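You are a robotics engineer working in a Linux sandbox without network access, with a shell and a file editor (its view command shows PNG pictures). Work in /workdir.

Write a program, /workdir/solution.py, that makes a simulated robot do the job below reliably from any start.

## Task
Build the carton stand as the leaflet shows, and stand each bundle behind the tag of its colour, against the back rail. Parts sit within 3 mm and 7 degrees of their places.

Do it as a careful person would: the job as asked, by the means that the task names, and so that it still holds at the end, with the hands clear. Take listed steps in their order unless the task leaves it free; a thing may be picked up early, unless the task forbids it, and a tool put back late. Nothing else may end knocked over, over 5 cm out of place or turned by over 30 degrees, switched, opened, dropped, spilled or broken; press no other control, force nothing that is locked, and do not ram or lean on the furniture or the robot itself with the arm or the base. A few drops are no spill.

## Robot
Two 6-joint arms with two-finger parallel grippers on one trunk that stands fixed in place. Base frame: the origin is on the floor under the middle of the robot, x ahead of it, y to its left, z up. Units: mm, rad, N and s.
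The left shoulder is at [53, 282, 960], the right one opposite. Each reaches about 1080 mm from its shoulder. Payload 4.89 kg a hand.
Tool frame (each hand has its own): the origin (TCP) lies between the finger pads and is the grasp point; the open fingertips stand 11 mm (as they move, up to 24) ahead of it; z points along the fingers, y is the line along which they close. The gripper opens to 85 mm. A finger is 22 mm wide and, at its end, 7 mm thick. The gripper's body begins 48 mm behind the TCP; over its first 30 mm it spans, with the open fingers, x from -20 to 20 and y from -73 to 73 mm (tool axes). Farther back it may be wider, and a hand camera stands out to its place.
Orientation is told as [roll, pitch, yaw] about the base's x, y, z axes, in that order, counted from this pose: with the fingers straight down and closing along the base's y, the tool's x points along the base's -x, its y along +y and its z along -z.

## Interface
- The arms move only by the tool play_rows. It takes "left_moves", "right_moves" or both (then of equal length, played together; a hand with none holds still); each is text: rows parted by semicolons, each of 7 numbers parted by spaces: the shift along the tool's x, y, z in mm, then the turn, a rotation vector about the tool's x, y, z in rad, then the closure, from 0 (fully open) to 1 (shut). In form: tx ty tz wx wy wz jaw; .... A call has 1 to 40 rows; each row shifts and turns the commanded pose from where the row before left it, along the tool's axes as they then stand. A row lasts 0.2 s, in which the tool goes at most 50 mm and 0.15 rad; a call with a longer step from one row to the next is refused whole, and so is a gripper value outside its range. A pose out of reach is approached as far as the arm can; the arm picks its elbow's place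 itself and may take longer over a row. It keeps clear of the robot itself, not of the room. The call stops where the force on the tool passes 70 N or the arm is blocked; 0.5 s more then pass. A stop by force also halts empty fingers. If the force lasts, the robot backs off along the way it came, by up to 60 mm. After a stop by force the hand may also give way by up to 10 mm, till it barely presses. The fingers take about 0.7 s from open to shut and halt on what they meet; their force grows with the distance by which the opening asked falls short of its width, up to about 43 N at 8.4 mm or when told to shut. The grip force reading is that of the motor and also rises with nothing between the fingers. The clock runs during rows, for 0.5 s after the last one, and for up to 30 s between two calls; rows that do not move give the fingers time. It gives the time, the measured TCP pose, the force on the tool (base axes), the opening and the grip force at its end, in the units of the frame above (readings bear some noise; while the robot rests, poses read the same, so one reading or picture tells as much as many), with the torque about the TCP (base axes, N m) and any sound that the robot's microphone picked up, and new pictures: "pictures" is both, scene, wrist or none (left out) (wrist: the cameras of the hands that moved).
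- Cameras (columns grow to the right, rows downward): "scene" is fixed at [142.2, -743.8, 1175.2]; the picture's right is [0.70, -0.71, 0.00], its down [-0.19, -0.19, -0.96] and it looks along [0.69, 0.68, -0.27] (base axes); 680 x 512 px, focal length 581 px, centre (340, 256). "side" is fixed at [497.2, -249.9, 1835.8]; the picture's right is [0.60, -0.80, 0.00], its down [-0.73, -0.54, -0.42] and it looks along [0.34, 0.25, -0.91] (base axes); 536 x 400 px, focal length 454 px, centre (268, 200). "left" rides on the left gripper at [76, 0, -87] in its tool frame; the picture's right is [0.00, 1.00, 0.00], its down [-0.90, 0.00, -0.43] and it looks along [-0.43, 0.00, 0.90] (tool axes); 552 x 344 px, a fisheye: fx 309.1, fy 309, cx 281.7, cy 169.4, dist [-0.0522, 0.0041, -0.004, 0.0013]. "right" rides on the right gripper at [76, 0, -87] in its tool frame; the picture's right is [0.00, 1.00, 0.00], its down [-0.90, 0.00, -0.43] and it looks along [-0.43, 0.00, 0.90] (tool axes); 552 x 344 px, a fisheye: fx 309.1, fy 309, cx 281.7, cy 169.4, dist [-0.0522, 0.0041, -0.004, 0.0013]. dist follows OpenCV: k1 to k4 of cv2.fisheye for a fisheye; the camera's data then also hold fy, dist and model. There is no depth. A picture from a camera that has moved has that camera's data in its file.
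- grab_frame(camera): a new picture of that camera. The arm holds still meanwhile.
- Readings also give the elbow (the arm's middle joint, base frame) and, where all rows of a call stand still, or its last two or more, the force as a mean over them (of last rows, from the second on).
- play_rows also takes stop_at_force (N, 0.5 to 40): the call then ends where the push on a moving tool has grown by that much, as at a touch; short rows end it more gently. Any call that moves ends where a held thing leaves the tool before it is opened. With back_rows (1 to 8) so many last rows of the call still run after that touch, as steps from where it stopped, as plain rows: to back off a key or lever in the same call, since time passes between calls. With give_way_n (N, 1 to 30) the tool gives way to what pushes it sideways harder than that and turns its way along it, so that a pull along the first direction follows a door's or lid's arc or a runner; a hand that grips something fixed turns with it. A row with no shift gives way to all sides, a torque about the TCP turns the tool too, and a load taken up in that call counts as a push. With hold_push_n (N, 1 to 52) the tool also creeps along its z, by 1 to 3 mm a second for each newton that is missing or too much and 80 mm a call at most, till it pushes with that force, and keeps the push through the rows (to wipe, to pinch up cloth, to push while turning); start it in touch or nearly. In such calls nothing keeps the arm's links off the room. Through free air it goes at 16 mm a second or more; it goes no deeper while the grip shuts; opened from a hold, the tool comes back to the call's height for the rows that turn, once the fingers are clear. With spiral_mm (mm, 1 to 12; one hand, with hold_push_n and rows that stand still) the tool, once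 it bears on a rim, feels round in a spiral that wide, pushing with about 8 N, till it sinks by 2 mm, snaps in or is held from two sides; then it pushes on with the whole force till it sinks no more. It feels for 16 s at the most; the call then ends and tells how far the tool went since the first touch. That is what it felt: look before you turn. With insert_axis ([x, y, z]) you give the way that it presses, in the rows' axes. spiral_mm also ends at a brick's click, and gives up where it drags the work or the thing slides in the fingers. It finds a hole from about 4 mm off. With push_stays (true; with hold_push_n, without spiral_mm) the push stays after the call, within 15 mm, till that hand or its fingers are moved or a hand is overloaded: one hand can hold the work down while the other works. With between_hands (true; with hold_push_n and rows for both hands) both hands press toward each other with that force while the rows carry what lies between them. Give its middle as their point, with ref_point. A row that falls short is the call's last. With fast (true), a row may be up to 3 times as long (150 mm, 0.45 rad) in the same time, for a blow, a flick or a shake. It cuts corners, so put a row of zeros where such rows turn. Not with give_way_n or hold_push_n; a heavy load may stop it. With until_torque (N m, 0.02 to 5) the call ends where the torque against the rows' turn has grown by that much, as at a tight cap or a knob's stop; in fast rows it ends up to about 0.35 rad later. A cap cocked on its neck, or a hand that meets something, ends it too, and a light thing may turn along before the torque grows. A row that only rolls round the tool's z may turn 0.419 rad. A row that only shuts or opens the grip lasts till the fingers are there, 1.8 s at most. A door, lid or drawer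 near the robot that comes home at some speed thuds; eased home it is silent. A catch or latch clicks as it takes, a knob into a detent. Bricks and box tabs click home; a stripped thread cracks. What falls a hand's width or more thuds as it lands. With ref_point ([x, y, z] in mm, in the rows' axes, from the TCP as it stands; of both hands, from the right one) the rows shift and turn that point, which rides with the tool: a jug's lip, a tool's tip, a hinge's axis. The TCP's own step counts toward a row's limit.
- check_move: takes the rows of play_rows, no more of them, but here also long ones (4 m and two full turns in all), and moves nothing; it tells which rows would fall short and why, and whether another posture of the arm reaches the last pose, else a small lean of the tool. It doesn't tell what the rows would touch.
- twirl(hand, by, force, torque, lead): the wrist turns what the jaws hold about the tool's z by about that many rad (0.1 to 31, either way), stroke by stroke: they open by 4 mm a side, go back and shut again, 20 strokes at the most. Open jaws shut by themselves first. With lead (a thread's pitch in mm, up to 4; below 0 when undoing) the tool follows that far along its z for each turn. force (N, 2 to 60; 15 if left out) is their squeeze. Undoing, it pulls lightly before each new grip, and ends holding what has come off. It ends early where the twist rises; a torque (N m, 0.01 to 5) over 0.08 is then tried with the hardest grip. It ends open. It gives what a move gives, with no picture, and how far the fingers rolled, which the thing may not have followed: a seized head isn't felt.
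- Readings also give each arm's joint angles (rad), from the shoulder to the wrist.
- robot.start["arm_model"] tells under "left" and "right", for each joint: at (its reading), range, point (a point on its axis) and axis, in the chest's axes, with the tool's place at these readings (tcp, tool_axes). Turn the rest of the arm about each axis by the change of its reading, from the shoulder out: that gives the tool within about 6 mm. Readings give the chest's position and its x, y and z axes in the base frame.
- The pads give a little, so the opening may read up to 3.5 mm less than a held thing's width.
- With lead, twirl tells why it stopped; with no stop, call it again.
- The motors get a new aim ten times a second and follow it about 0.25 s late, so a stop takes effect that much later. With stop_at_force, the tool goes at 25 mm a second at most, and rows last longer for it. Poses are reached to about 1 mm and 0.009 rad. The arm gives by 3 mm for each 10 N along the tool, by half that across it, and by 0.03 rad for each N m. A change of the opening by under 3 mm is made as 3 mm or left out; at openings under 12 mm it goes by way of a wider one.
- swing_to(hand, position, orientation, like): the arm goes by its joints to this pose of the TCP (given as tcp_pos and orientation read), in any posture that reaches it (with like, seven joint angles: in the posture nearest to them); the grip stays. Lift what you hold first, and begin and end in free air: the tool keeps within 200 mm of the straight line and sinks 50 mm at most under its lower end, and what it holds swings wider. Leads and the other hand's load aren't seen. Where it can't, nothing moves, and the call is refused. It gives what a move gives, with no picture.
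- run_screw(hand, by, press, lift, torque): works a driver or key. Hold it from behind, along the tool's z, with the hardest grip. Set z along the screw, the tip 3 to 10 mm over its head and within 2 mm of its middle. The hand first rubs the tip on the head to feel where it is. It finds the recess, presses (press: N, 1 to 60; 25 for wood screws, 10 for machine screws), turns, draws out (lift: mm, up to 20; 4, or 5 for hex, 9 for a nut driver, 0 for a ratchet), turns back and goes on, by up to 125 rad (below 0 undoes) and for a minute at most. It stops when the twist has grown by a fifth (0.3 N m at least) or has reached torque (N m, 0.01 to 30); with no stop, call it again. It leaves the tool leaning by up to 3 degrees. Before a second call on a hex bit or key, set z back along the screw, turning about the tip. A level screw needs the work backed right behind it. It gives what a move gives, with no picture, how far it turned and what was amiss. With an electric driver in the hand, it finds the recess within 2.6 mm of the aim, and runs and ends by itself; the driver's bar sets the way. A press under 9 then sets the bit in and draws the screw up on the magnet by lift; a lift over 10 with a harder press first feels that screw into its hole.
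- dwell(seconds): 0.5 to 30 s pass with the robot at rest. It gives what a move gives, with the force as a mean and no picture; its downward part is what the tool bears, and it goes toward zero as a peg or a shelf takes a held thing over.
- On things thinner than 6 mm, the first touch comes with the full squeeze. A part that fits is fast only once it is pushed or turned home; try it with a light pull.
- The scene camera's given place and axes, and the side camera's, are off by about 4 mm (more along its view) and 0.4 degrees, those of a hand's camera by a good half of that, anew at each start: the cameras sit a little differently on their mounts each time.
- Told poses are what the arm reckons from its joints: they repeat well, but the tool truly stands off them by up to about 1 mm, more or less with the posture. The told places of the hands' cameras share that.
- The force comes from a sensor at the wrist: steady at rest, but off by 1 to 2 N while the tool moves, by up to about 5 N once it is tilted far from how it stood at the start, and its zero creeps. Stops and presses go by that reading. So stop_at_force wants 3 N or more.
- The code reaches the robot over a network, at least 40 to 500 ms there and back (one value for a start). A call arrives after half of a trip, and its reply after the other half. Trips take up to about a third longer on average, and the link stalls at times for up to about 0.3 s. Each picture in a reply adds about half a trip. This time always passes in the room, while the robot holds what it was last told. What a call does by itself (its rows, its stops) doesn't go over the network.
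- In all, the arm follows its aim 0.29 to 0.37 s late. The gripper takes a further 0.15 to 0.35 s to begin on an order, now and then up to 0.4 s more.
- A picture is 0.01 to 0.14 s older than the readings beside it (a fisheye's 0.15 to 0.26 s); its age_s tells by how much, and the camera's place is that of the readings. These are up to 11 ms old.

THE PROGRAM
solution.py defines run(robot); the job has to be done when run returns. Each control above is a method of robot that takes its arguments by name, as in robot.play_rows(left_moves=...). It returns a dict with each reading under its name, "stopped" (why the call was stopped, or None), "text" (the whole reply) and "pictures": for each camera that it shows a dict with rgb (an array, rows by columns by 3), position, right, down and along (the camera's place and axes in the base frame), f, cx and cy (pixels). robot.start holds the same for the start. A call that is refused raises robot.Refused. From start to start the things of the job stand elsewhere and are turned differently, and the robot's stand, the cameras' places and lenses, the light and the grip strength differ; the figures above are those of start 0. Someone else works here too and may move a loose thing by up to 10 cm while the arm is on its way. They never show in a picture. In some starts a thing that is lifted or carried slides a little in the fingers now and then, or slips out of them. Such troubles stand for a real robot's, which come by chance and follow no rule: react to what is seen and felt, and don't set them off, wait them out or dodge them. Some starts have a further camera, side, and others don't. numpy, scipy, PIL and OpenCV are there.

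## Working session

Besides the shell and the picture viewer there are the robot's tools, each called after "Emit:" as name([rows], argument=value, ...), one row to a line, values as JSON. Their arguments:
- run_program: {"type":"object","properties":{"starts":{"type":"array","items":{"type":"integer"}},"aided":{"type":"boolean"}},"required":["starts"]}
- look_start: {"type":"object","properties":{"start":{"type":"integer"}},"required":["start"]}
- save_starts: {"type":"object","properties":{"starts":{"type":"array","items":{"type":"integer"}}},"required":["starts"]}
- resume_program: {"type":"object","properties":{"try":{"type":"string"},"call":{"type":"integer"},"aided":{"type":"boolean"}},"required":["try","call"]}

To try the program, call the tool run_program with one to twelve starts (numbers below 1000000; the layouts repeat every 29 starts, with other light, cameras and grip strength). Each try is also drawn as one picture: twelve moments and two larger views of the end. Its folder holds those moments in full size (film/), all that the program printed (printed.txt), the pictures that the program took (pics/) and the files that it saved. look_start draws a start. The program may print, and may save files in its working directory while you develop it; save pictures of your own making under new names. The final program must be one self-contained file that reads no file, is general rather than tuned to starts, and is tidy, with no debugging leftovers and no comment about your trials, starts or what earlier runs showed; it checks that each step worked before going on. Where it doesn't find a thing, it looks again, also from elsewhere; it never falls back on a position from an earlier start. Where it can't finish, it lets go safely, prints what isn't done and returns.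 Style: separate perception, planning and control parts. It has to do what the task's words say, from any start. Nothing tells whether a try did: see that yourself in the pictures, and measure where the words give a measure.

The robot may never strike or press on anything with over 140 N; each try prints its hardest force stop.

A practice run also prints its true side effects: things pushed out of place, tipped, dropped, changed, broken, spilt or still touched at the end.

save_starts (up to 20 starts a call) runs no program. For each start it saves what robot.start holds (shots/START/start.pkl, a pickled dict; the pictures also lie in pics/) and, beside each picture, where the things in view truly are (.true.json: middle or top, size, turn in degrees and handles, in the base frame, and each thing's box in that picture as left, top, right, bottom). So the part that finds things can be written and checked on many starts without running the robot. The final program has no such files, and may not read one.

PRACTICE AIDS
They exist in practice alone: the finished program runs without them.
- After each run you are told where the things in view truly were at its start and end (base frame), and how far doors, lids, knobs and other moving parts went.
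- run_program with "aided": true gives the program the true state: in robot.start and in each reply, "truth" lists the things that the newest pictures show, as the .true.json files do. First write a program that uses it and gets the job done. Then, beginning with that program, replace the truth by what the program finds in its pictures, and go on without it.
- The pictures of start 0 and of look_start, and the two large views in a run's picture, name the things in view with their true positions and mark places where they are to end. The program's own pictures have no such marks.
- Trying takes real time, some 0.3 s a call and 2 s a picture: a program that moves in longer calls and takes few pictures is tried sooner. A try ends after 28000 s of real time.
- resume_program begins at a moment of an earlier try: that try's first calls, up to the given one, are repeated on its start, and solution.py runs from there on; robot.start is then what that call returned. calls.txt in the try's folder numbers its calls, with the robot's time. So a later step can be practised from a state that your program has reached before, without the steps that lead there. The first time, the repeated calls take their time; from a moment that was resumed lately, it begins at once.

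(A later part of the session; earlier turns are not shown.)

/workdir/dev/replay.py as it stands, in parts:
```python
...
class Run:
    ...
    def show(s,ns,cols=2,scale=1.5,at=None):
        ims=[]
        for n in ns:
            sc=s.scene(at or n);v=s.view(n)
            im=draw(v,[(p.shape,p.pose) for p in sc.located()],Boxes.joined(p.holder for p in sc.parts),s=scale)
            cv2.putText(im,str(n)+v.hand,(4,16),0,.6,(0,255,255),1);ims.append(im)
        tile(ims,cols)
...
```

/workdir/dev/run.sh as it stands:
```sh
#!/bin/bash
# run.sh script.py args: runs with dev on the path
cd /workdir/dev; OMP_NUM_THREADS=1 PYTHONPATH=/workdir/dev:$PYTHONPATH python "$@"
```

```bash
cd /workdir; sed -n '/^\[278 .*PICK/,$p' runs/049_start207/log.txt | grep -v "fit \(tag\|rail\|bundle\)\|PART" | cut -c1-200 | head -14; sed -n '/^\[299 .*PICK/,$p' runs/049_start207/log.txt | grep -v "fit \(tag\|rail\|bundle\)\|PART" | cut -c1-200 | head -10; grep -v "^truly" runs/049_start207/printed.txt | cut -c1-170 | head -40
```

```text
[278   695s] PICK hoop 5        left  cost 25.2 site [45.  0. 56.] w 6 skim tilt 28 roll   37 str 808 room 0.0 open 11 at [959. 118. 814.] cpu 1.7
[279   707s]    play right 20  at [ 439.1 -419.8 1037.4] err [-0.9   0.2   0.33 -0.    0.17  0.11] F [ 0.8  0.3 -0.1] gap 24.0 0.1  
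[280   710s]    play left 11  at [957.7 141.7 859. ] err [-0.1   0.15  0.4  -0.04  0.02 -0.06] F [0.  0.4 1.4] gap 0.0 20.3  
[281   712s]    play left 3  at [957.9 141.6 859.1] err [ 0.14 -0.01  0.34 -0.03  0.01 -0.03] F [0.2 0.2 1.2] gap 10.9 0.1  
[282   712s]    fit hoop dark [282] sup 0.90 n 110 moved [-0.15 -0.01  0.19  0.01  0.02 -0.03] to [945.44 178.57 775.54]
[282   712s]    fit hoop dark [282] sup 0.91 n 110 moved [-0.26  0.06  0.45  0.01  0.09 -0.09] to [945.33 178.63 775.79]
[282   712s]    fit hoop dark [282] sup 0.92 n 110 moved [-0.27  0.19  0.78 -0.03  0.24 -0.16] to [945.32 178.77 776.12]
[283   717s]    play left 21 {'stop_at_force': 4} at [958.8 118.3 815.4] err [ 1.68  1.22  5.58 -0.06 -0.01 -0.03] F [-0.1  0.2  2.3] gap 10.9 0.1 stopped in row 19 (left hand): the force on the tool 
[284   719s]    play left 3  at [959.2 118.8 817.2] err [ 0.4   0.5   1.8  -0.07 -0.09  0.  ] F [0.6 0.6 4.3] gap 0.0 15.4  
[285   720s]    play left 3  at [958.8 118.7 815.2] err [ 0.   0.4 -0.2  0.   0.   0. ] F [0.  0.1 1.6] gap 10.9 0.2  
[286   723s]    play left 8  at [958.  141.4 859.1] err [-0.13 -0.15 -0.56 -0.07 -0.09  0.  ] F [-0.2 -0.7  0.7] gap 10.9 0.0  
[286   723s] TROUBLE the fingers did not get hold of the hoop 5
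[287   725s]    play left 6  at [938.4 147.4 966.9] err [-0.5   0.07 -0.17  0.    0.   -0.  ] F [0.  0.  0.6] gap 10.9 0.0  
[288   728s]    play left 11  at [793.2 -41.4 970.9] err [ 0.19  0.07  0.14 -0.11 -0.18 -0.14] F [-1.   0.5  0.4] gap 10.9 0.0  
[299   743s] PICK hoop 5        left  cost 25.7 site [45.  0. 40.] w 6 skim tilt 28 roll   37 str 792 room 0.1 open 11 at [947. 130. 814.] cpu 1.9
[300   748s]    play left 10  at [945.8 153.9 858. ] err [-0.19  1.21 -0.69 -0.    0.08  0.08] F [-0.2 -0.6  1.4] gap 10.9 0.0  
[301   750s]    play left 3  at [945.7 153.7 858.1] err [-0.21  0.52 -0.31  0.02 -0.11  0.08] F [-0.2 -0.5  1.1] gap 10.9 0.1  
[302   750s]    fit hoop dark [302] sup 0.98 n 95 moved [-0.33 -0.22  0.16  0.03  0.06  0.18] to [944.4  178.3  775.54]
[303   754s]    play left 21 {'stop_at_force': 4} at [946.8 129.7 815.5] err [ 1.07  1.63  5.67  0.06 -0.04 -0.07] F [-0.3  0.1  2.6] gap 10.9 0.1 stopped in row 18 (left hand): the force on the tool 
[304   756s]    play left 3  at [947.1 130.1 817.4] err [0.3 0.4 1.9 0.  0.  0. ] F [0.8 0.4 2.2] gap 0.0 20.3 stopped in row 3 (left hand): the held thing left the tool; the commanded pose is now the
[305   758s]    play left 3  at [947.1 130.1 817.4] err [0. 0. 0. 0. 0. 0.] F [0.1 0.1 1.3] gap 10.9 0.1  
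[306   760s]    play left 8  at [946.  153.  860.9] err [ 0.02 -0.26 -0.8   0.    0.    0.  ] F [-0.1 -0.3  0.9] gap 10.9 0.0  
[306   760s] TROUBLE the fingers did not get hold of the hoop 5
[307   762s]    play left 6  at [941.8 154.1 966.7] err [-0.37 -0.05 -0.37  0.    0.    0.  ] F [-0.2 -0.8  0.7] gap 10.9 0.0  
[ 46] DROP hoop 4 at [ 920. -176.  819.] gap 0.0
Looking again: the hoop 4 slipped out of the right hand.
[ 67] FOUND hoop 4 [ 929. -239.  800.] up [-0. -0. -1.]
[ 67] PICK hoop 4        right cost 22.9 site [-45.   0.  56.] w 6 skim tilt 40 roll  -70 str 795 room 2.3 open 24 at [ 884. -215.  797.] cpu 2.5
[ 74] PASS hoop 4        left  cost  9.8 site [ 0.  0. 83.] w 6 tilt 60 roll -106 str 750 room 9.2 open 24 at [794.   9. 869.] cpu 1.3
[ 79] PASS hoop 4        left  cost  9.8 site [ 0.  0. 83.] w 6 tilt 60 roll -105 str 752 room 9.2 open 24 at [795.   9. 869.] cpu 1.3
[110] DROP hoop 3 at [ 918. -157.  879.] gap 0.0
Looking again: the hoop 3 slipped out of the right hand.
[130] FOUND hoop 3 [ 842. -200.  777.] up [ 0.24 -0.96  0.17]
[130] PICK hoop 3        right cost 26.5 site [45.  0. 56.] w 6 skim tilt 51 roll   11 str 537 room 5.1 open 17 at [ 817. -165.  811.] cpu 0.2
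[137] PUT  hoop 3        right cost  5.2 site [45.  0. 56.] w 6 skim tilt 30 roll   86 str 808 room 7.5 open 24 lean 0 cpu 0.0
[141] REPLAN hoop 3
[141] PUT  hoop 3        right cost  8.1 site [45.  0. 56.] w 6 skim tilt 31 roll  -77 str 780 room 2.8 open 24 lean 0 cpu 0.0
[146] REPLAN hoop 3
[146] PUT  hoop 3        right cost 12.8 site [45.  0. 56.] w 6 skim tilt 31 roll  -78 str 779 room 0.8 open 24 lean 0 cpu 0.0
[165] DROP hoop 2 at [918. -81. 816.] gap 0.0
Looking again: the hoop 2 slipped out of the left hand.
[194] DROP hoop 1 at [907. 205. 819.] gap 0.0
Looking again: the hoop 1 slipped out of the left hand.
[215] FOUND hoop 1 [915. 158. 788.] up [-0.01 -1.   -0.  ]
[215] PICK hoop 1        left  cost 18.7 site [-45.   0.  56.] w 6 skim tilt 20 roll   85 str 809 room 2.2 open 24 at [960. 150. 814.] cpu 4.4
[222] PASS hoop 1        right cost  8.2 site [ 0.  0. 83.] w 6 tilt 55 roll  121 str 759 room 9.2 open 24 at [845. -88. 891.] cpu 1.2
[227] PASS hoop 1        right cost  8.1 site [ 0.  0. 83.] w 6 tilt 54 roll  114 str 758 room 9.2 open 24 at [846. -88. 890.] cpu 1.1
[257] DROP hoop 5 at [910. 165. 819.] gap 0.0
Looking again: the hoop 5 slipped out of the left hand.
[278] FOUND hoop 5 [976. 148. 775.] up [ 0.34 -0.94 -0.  ]
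[278] PICK hoop 5        left  cost 25.2 site [45.  0. 56.] w 6 skim tilt 28 roll   37 str 808 room 0.0 open 11 at [959. 118. 814.] cpu 1.7
Looking again: the fingers did not get hold of the hoop 5.
[299] FOUND hoop 5 [976. 149. 775.] up [ 0.34 -0.94 -0.01]
[299] PICK hoop 5        left  cost 25.7 site [45.  0. 40.] w 6 skim tilt 28 roll   37 str 792 room 0.1 open 11 at [947. 130. 814.] cpu 1.9
[304]    play left 3  at [947.1 130.1 817.4] err [0.3 0.4 1.9 0.  0.  0. ] F [0.8 0.4 2.2] gap 0.0 20.3 stopped in row 3 (left hand): the held thing left the tool; the co
Looking again: the fingers did not get hold of the hoop 5.
[319] FOUND hoop 5 [976. 149. 775.] up [ 0.34 -0.94 -0.01]
[319] PICK hoop 5        left  cost 25.7 site [45.  0. 56.] w 6 skim tilt 28 roll -145 str 805 room 0.1 open 11 at [959. 118. 814.] cpu 1.7
Looking again: the fingers did not get hold of the hoop 5.
[339] FOUND hoop 5 [976. 148. 775.] up [ 0.34 -0.94 -0.01]
[339] PICK hoop 5        left  cost 25.9 site [45.  0. 56.] w 6 skim tilt 35 roll   31 str 766 room 0.1 open 11 at [958. 119. 814.] cpu 1.8
Looking again: the fingers did not get hold of the hoop 5.
[359] FOUND hoop 5 [976. 148. 775.] up [ 0.34 -0.94 -0.01]
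[359] PICK hoop 5        left  cost 26.2 site [45.  0. 40.] w 6 skim tilt 27 roll -146 str 789 room 0.0 open 11 at [948. 128. 814.] cpu 1.8
```

```bash
cd /workdir/dev; ./run.sh replay.py 049_start241 178 185 186 198; cp a.png b.png;  ./run.sh replay.py 049_start207 276 282 302 274 2>&1 | tail -3; ./run.sh -c "
from replay import *
print([k for k in Run('049_start207').snaps if 255<k<303])"
```

```text
[260, 262, 264, 266, 268, 270, 272, 274, 276, 278, 282, 289, 291, 293, 295, 297, 299, 302]
```

View /workdir/dev/b.png

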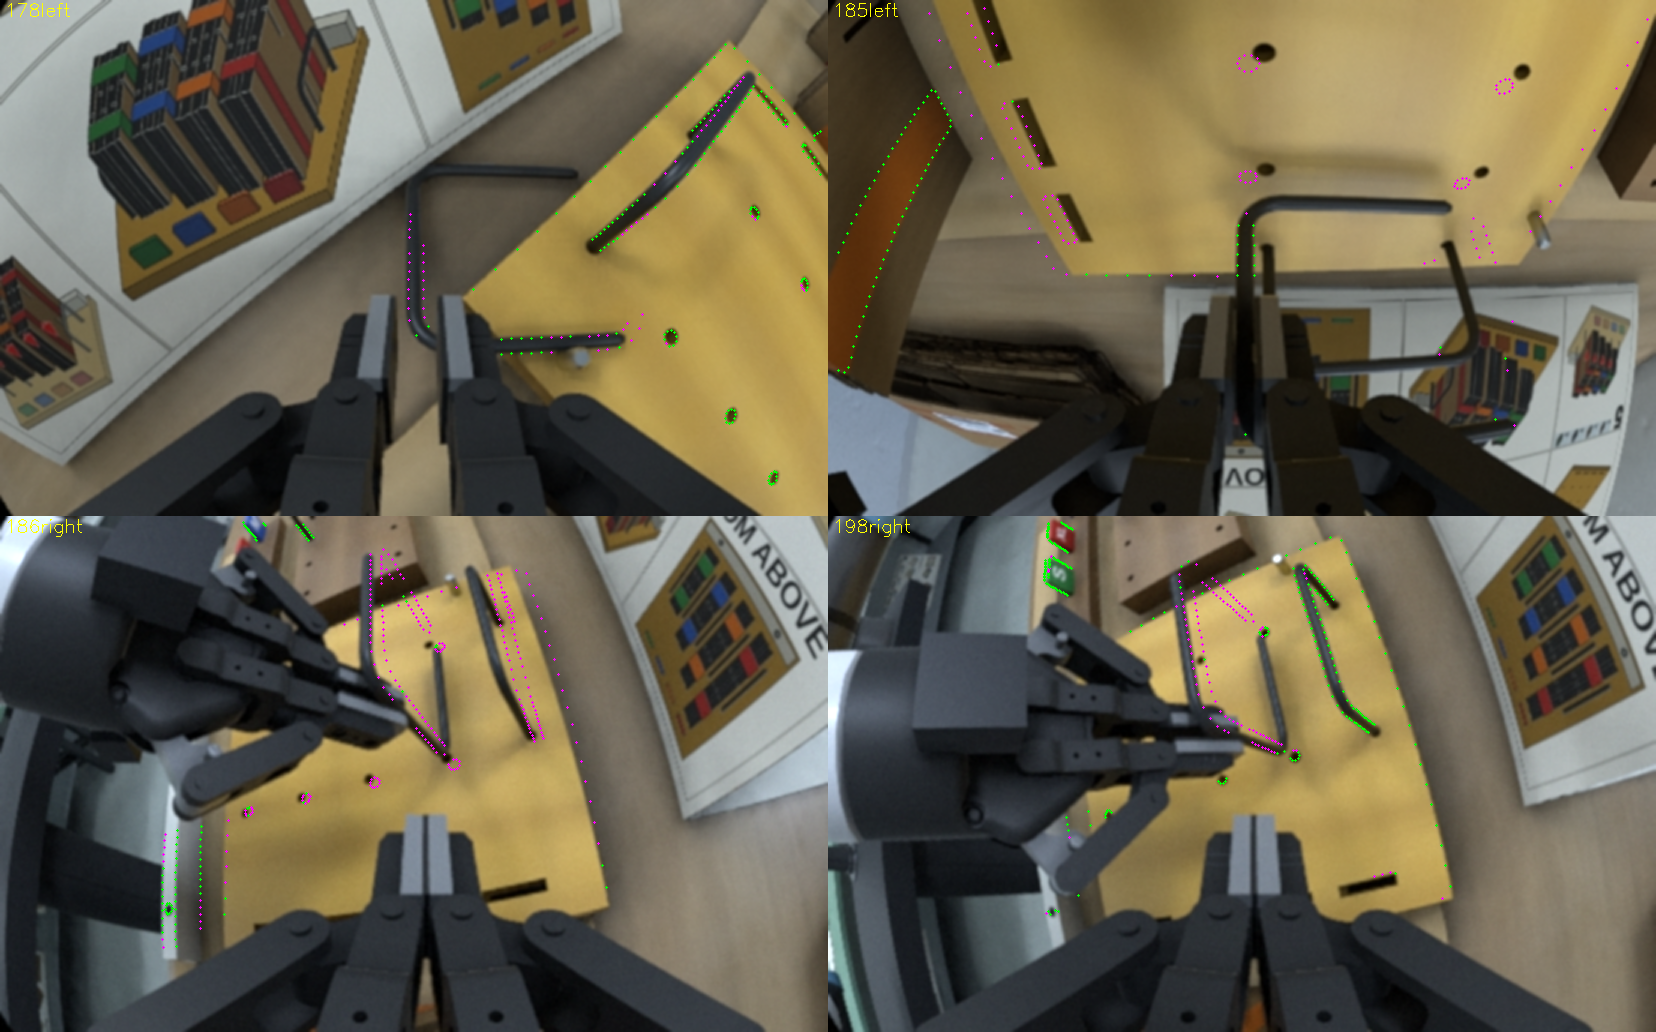

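View /workdir/dev/a.png

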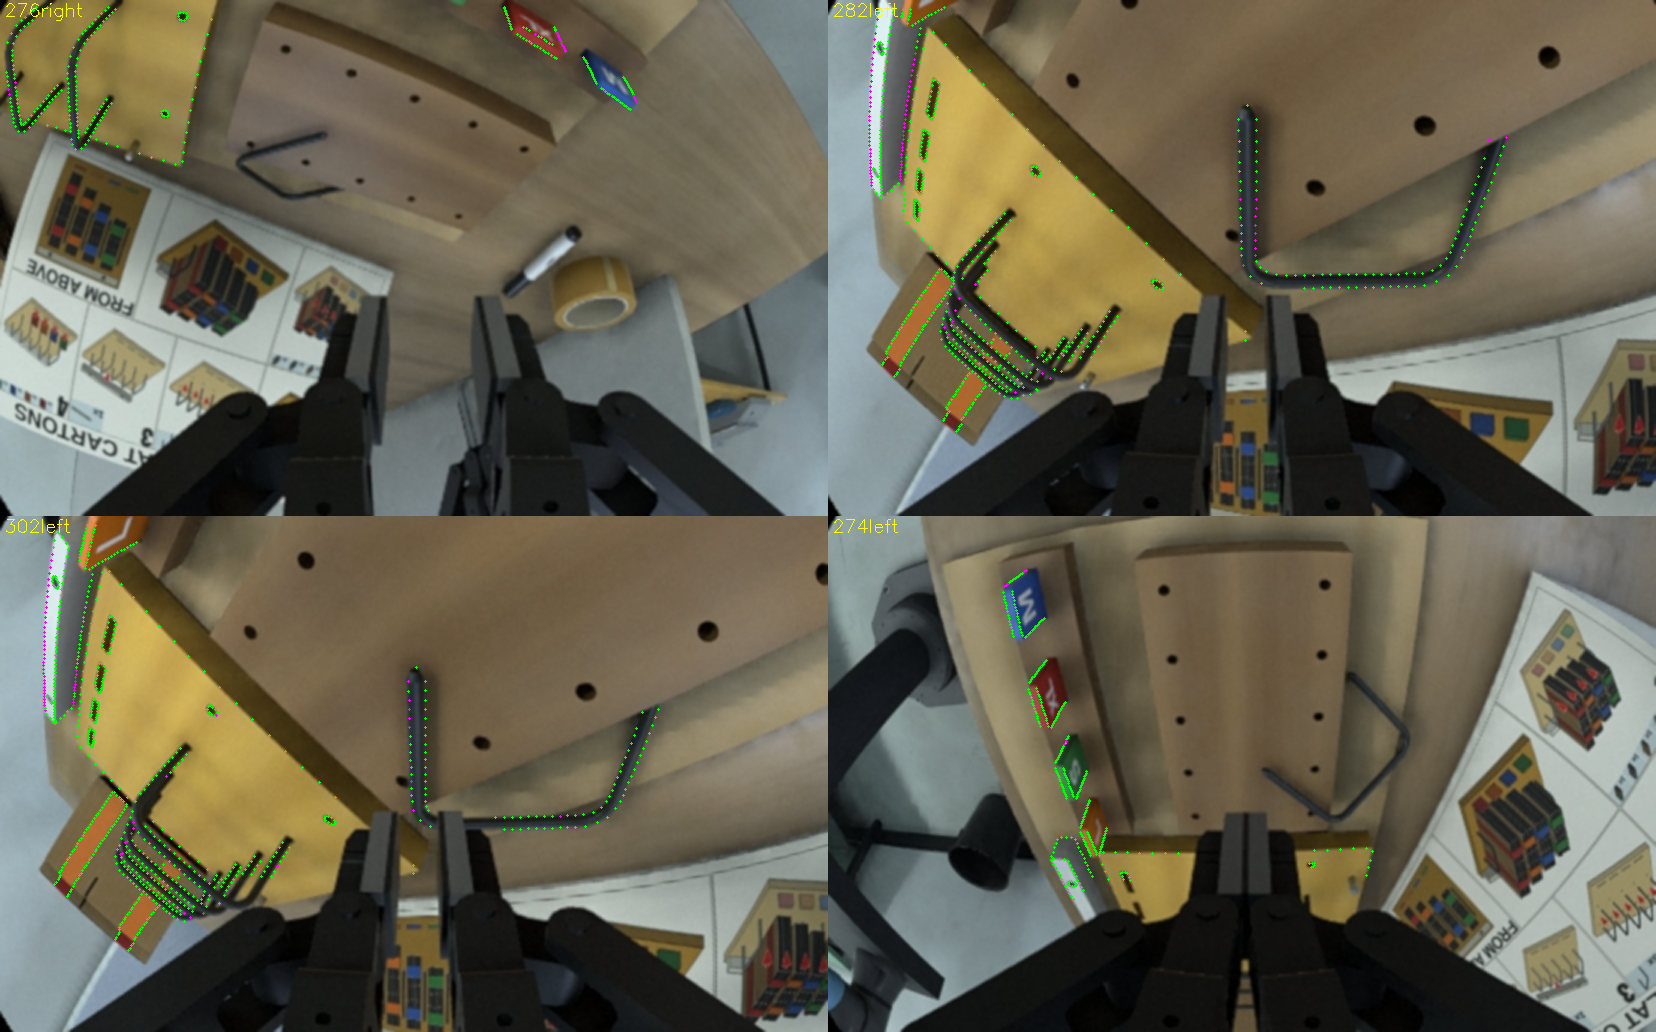

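```bash
cd /workdir/dev; grep -n "FOUND\|DROP\|TROUBLE" ../runs/049_start208/log.txt | cut -c1-120; grep "^\[183\|^\[233" ../runs/049_start208/log.txt | grep "fit hoop" | cut -c1-160 | tail -24; ./run.sh -c "
from replay import *
r=Run('049_start208');print([k for k in r.snaps if 160<k<240]);r.show([175,179,183,223,227,233],3,1,at=236)"
```

```text
59:[ 44   101s] DROP hoop 4 at [858. -60. 819.] gap 0.0
60:[ 44   101s] TROUBLE the hoop 4 slipped out of the right hand
107:[ 66   143s] FOUND hoop 4 [ 864. -109.  782.] up [ 0. -1.  0.]
151:[102   245s] DROP hoop 5 at [ 860. -174.  880.] gap 0.0
152:[102   245s] TROUBLE the hoop 5 slipped out of the right hand
231:[163   382s] TROUBLE not found: hoop 5
273:[183   426s] FOUND hoop 5 [838. 126. 770.] up [0.11 0.99 0.04]
283:[192   451s] DROP hoop 1 at [ 849. -174.  872.] gap 0.0
284:[192   451s] TROUBLE the hoop 1 slipped out of the left hand
357:[233   541s] FOUND hoop 1 [729. -86. 771.] up [ 0.02 -0.19 -0.98]
358:[233   541s] FOUND hoop 5 [839. 126. 770.] up [0.13 0.99 0.03]
366:[240   568s] TROUBLE the fingers did not get hold of the hoop 1
449:[301   705s] TROUBLE not found: hoop 1
528:[361   845s] TROUBLE not found: hoop 1, hoop 5
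602:[421  1000s] TROUBLE not found: hoop 1, hoop 5
676:[481  1152s] TROUBLE not found: hoop 5
[183   426s]    fit hoop dark [173, 177, 181, 171] sup 1.00 n 40 moved [ 2.94  2.08 -0.58  1.72 -3.35 -0.54] to [842.14 169.71 763.66]
[183   426s]    fit hoop dark [177, 181, 173, 171] sup 0.77 n 124 moved [ 1.58  1.26 -9.54 -5.96  3.58 -0.46] to [839.8  169.31 768.49]
[161, 163, 165, 167, 169, 171, 173, 175, 177, 179, 181, 183, 186, 195, 197, 199, 201, 203, 205, 207, 209, 211, 213, 215, 217, 219, 221, 223, 225, 227, 229, 231, 233, 236]
```

View /workdir/dev/a.png

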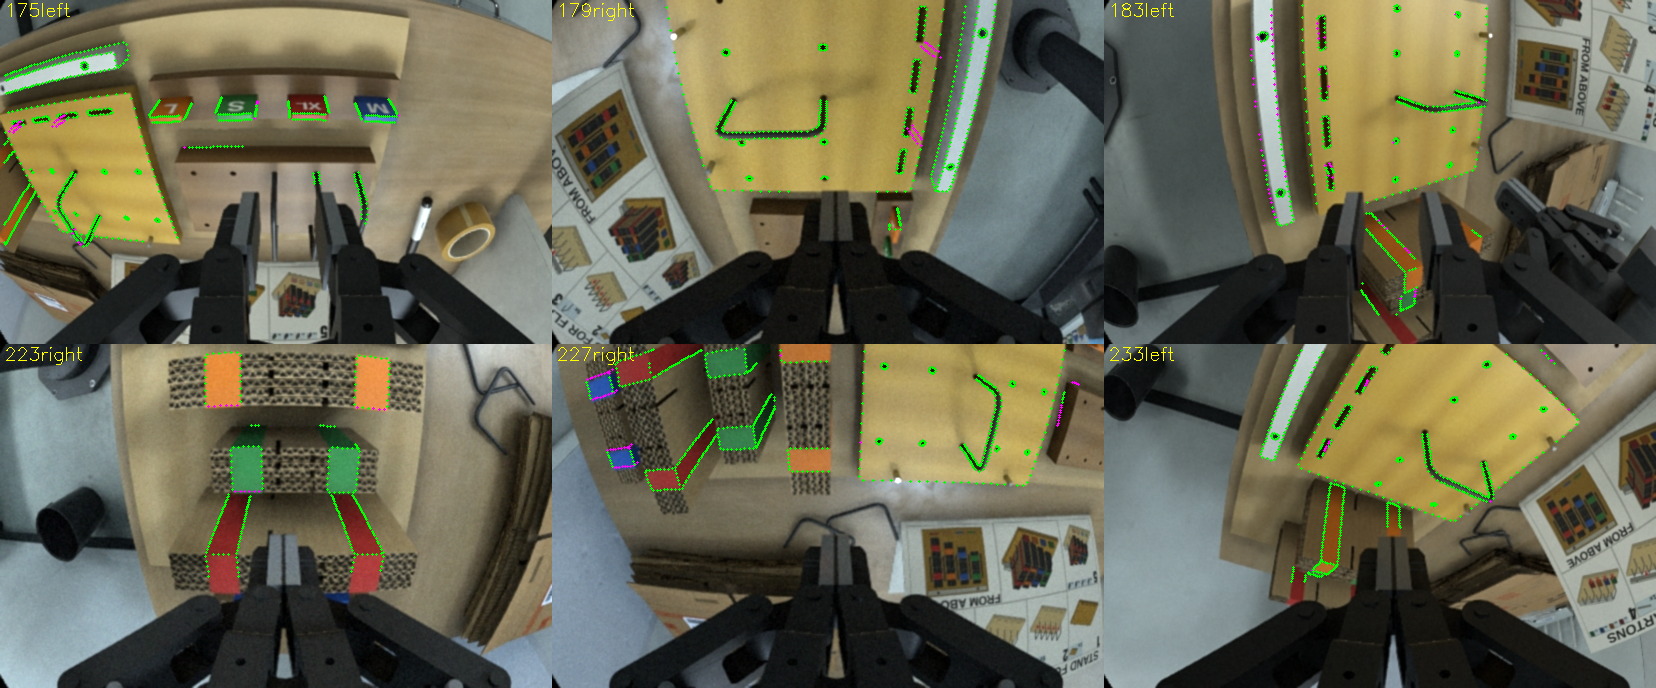

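```bash
cd /workdir/dev; sed -n 255,296p ../src/d_perception.py; sed -n 1,28p ../src/d_perception.py; grep "^\[174\|^\[153\|^\[133\|^\[113" ../runs/049_start241/log.txt | grep "fit hoop" | cut -c1-160 | tail -14; ./run.sh -c "
from replay import *
r=Run('049_start241');print([k for k in r.snaps if 90<k<180]);r.show([k for k in r.snaps if 155<k<175][-9:],3,1,at=178)"
```

```text
                rounds, repeats = [reach, *rounds], repeats - 1
    if hands:
        mounts.update({hand: nudged(np.eye(4), twist) for hand, twist in zip(hands, state[-len(hands):])})
    return [Fit(where, support_of(np.vstack(levers[i]), np.concatenate(hits[i])), sum(map(len, hits[i])))
            for i, where in enumerate(poses)]


def likeliest(views, trials, others):
    """Makes each trial, (items, reaches), till one fits well; a later one counts only if it is clearly better."""
    best, best_worth = None, -1
    for items, reaches in trials:
        fits = fit(views, items, others, reaches)
        worth = (fits[0].support + fits[-1].support * min(1, fits[-1].count / 60)) / 2
        if worth > best_worth + 0.05:
            best, best_worth = fits, worth
        if best_worth > 0.92:
            break
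    return best


def convincing(result):
    return result.count >= 30 and result.support >= 0.68


def beyond_doubt(result):
    return result.count > 100 and result.support > 0.85


def refuted(result, least_count=30):
    return result.count >= least_count and result.support < 0.5


def clearest(views, shape, where, blockers):
    """The few views that show the shape at this pose best."""
    def shown(view):
        return np.linalg.norm(outline(view.lens, view.pose, shape, where, Boxes.joined([blockers, view.blind])).slope)

    return sorted(views, key=shown)[-4:]


# ---- Searching -----------------------------------------------------------------------

# ======================================================================================
# Perception
# ======================================================================================

# For each tint: the mix of red, green and blue that is high on it, and the least step that counts as an edge.
TINTS = {"yellow": ((0.6, 0.4, -1.0), 7.0), "bright": ((0.5, 0.5, 0.0), 12.0), "dark": ((-1.3, 0.0, 0.3), 12.0),
         "grey": ((-1.0, 0.0, 1.1), 7.0), "red": ((1.0, -1.25, 0.0), 8.0), "orange": ((1.0, -1.2, 0.0), 6.0),
         "green": ((-1.0, 1.0, 0.0), 9.0), "blue": ((-1.0, 0.0, 1.0), 10.0)}
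HUES = {"yellow": (43, 10), "red": (2, 11), "orange": (25, 7), "green": (130, 35), "blue": (220, 25)}

# How far a fit may move a pose, as standard deviations of its twist.
STILL = np.array([0.8, 0.8, 0.5, 0.003, 0.003, 0.012])
RESTING = np.array([5, 5, 1.0, 0.006, 0.006, 0.1])
AT_ANY_HEIGHT = np.array([30, 30, 30, 0.005, 0.005, 0.2])
FREE = np.array([4, 4, 4, 0.08, 0.08, 0.08])
SEATED = np.array([1.0, 1.0, 0.6, 0.012, 0.012, 0.012])
RIDING = SEATED / 2
PINCHED = np.array([1.2, 0.6, 1.2, 0.008, 0.015, 0.005])
SLIDING = np.array([5, 0.6, 5, 0.02, 0.12, 0.01])
ROLLING = np.array([0, 0, 0, 0.04, 0, 0])  # what a hoop has more in its holes
ARM_ERROR = np.array([0.6, 0.6, 0.6, 0.001, 0.001, 0.001])
MOUNT_ERROR = np.array([3, 3, 4, 0.006, 0.006, 0.006])
GLOOM = 45.0  # where the picture is darker, a missing edge tells nothing
GRAZE, GLOSSY_GRAZE = 0.2, 0.45  # sines of the angles under which a matt face and a glossy one lose their tint
BLOOM = 0.5  # pixels by which a whole outline may look too wide or too narrow
# How far edges are looked for, round by round, in mm.
NEAR, MIDDLING, FAR = (2, 1.5, 1), (5, 3, 2, 1.5, 1), (10, 6, 4, 2.5, 1.5, 1)

[113   244s]    fit hoop dark [111, 107, 105, 103] sup 0.94 n 17 moved [ 4.8   0.15 -4.68 -0.69 -0.56 -0.49] to [800.36 242.38 761.83]
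[174   390s]    fit hoop dark [156, 174, 162, 170] sup 0.92 n 235 moved [ -0.2    5.84 -23.32  10.51  12.81  -2.43] to [965.9  -15.28 757.99]
[95, 97, 99, 101, 103, 105, 107, 109, 111, 113, 116, 118, 120, 122, 124, 126, 128, 130, 132, 134, 136, 138, 140, 142, 144, 146, 148, 150, 152, 154, 156, 158, 160, 162, 164, 166, 168, 170, 172, 174, 178]
```

View /workdir/dev/a.png

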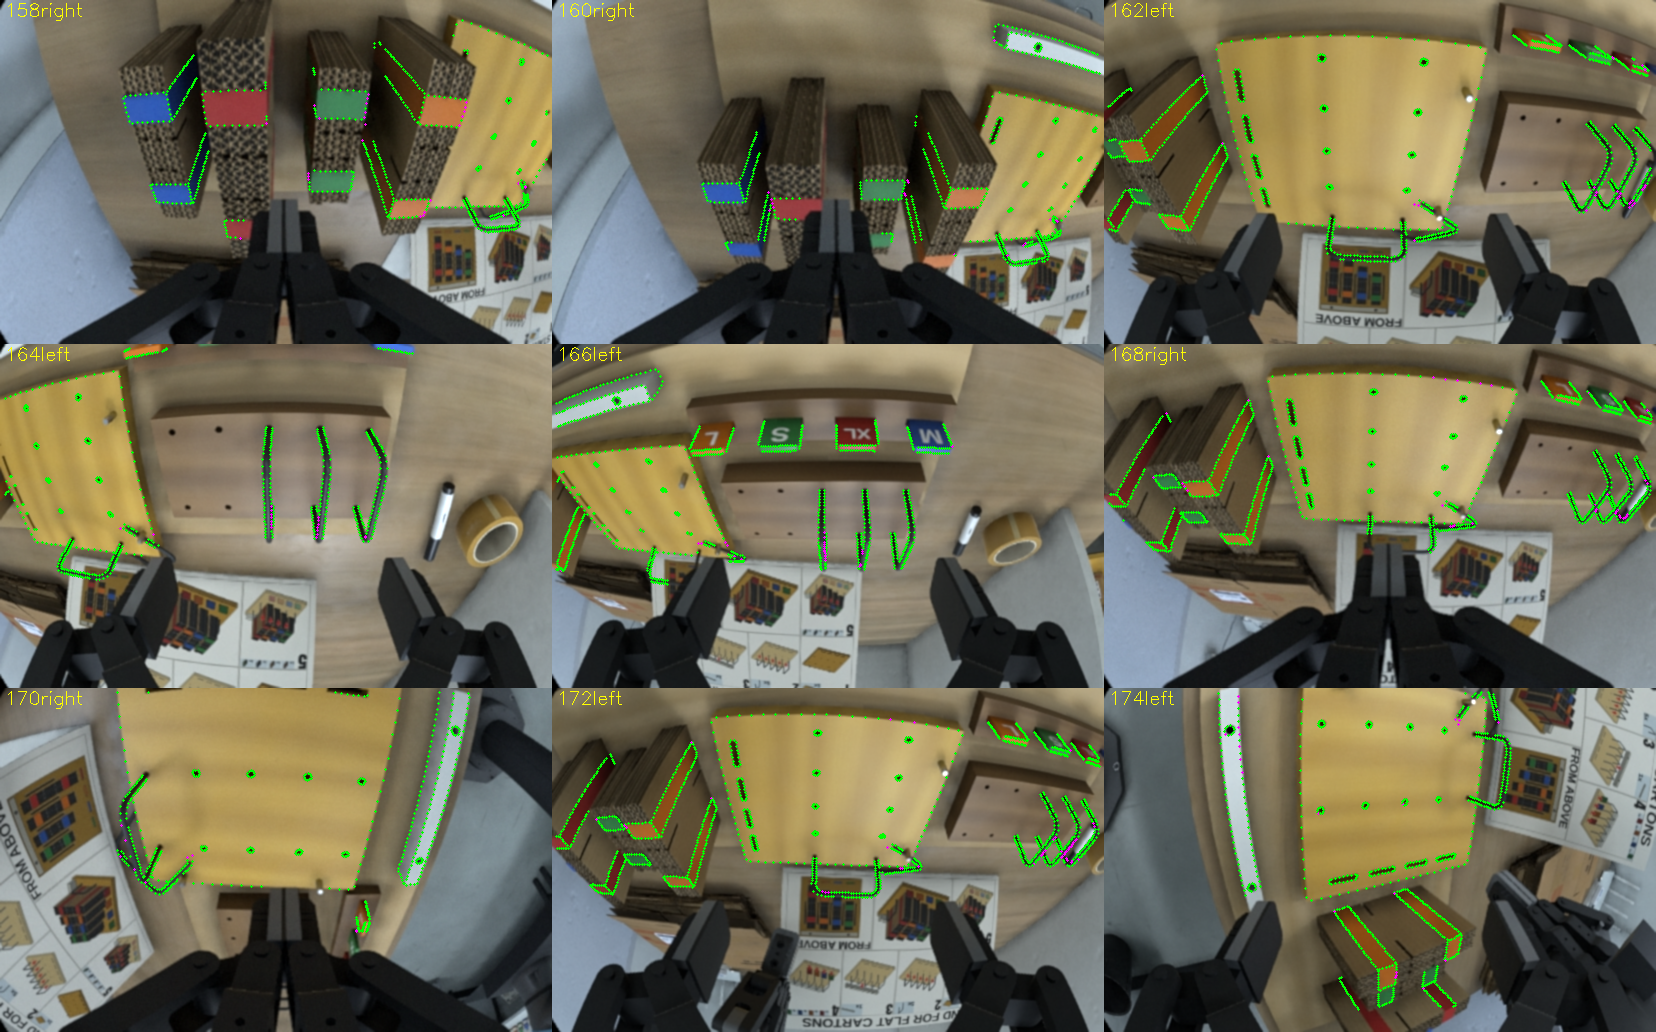

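```bash
cd /workdir; ls; ls src dev old; wc -l src/*.py; cat dev/build.sh
```

```text
dev
old
pics
runs
shots
solution.py
src
start0
dev:
a.png
b.png
b1.txt
b2.txt
bench.py
build.sh
cam0.py
cases
d1.txt
dbg1.py
dbg2.py
dbg3.py
drop.py
dry.py
f0.txt
f1.txt
f2.txt
fake.py
fallen.py
falls.py
fitshow.py
hooks.py
kin0.py
leans.py
lib0.py
m0.pkl
main.py
mkresume.py
plans.py
replay.py
run.sh
sheet.py
sil.py
sim2d.py
stock.py
sub.py
t1.py
t2.py
t3.py
t4.py
truths.py
util.py
w1.py
w2.py
w3.py
w4.py
w99.pkl
x_pass.py
x_tip.py
x_tip2.py

old:
solution_044_final.py
src_011
src_013
src_016
src_017
src_019
src_020
src_021
src_034
src_039
src_041
src_043
src_047

src:
a_geometry.py
b_kit.py
c_robot.py
d_perception.py
e_planning.py
f_control.py
g_job.py
   159 src/a_geometry.py
   185 src/b_kit.py
   172 src/c_robot.py
   673 src/d_perception.py
   576 src/e_planning.py
   108 src/f_control.py
   367 src/g_job.py
  2240 total
#!/bin/bash
# build.sh [final | drop KINDS]: concatenates src into solution.py (with dev hooks unless final)
cd /workdir; cat src/*.py > dev/main.py
if [ "$1" = final ]; then cp dev/main.py solution.py; else cat dev/main.py dev/hooks.py ${1:+dev/$1.py} | sed "s/%KINDS%/'$2'/" > solution.py; fi
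python -m pyflakes dev/main.py 2>/dev/null; true
```

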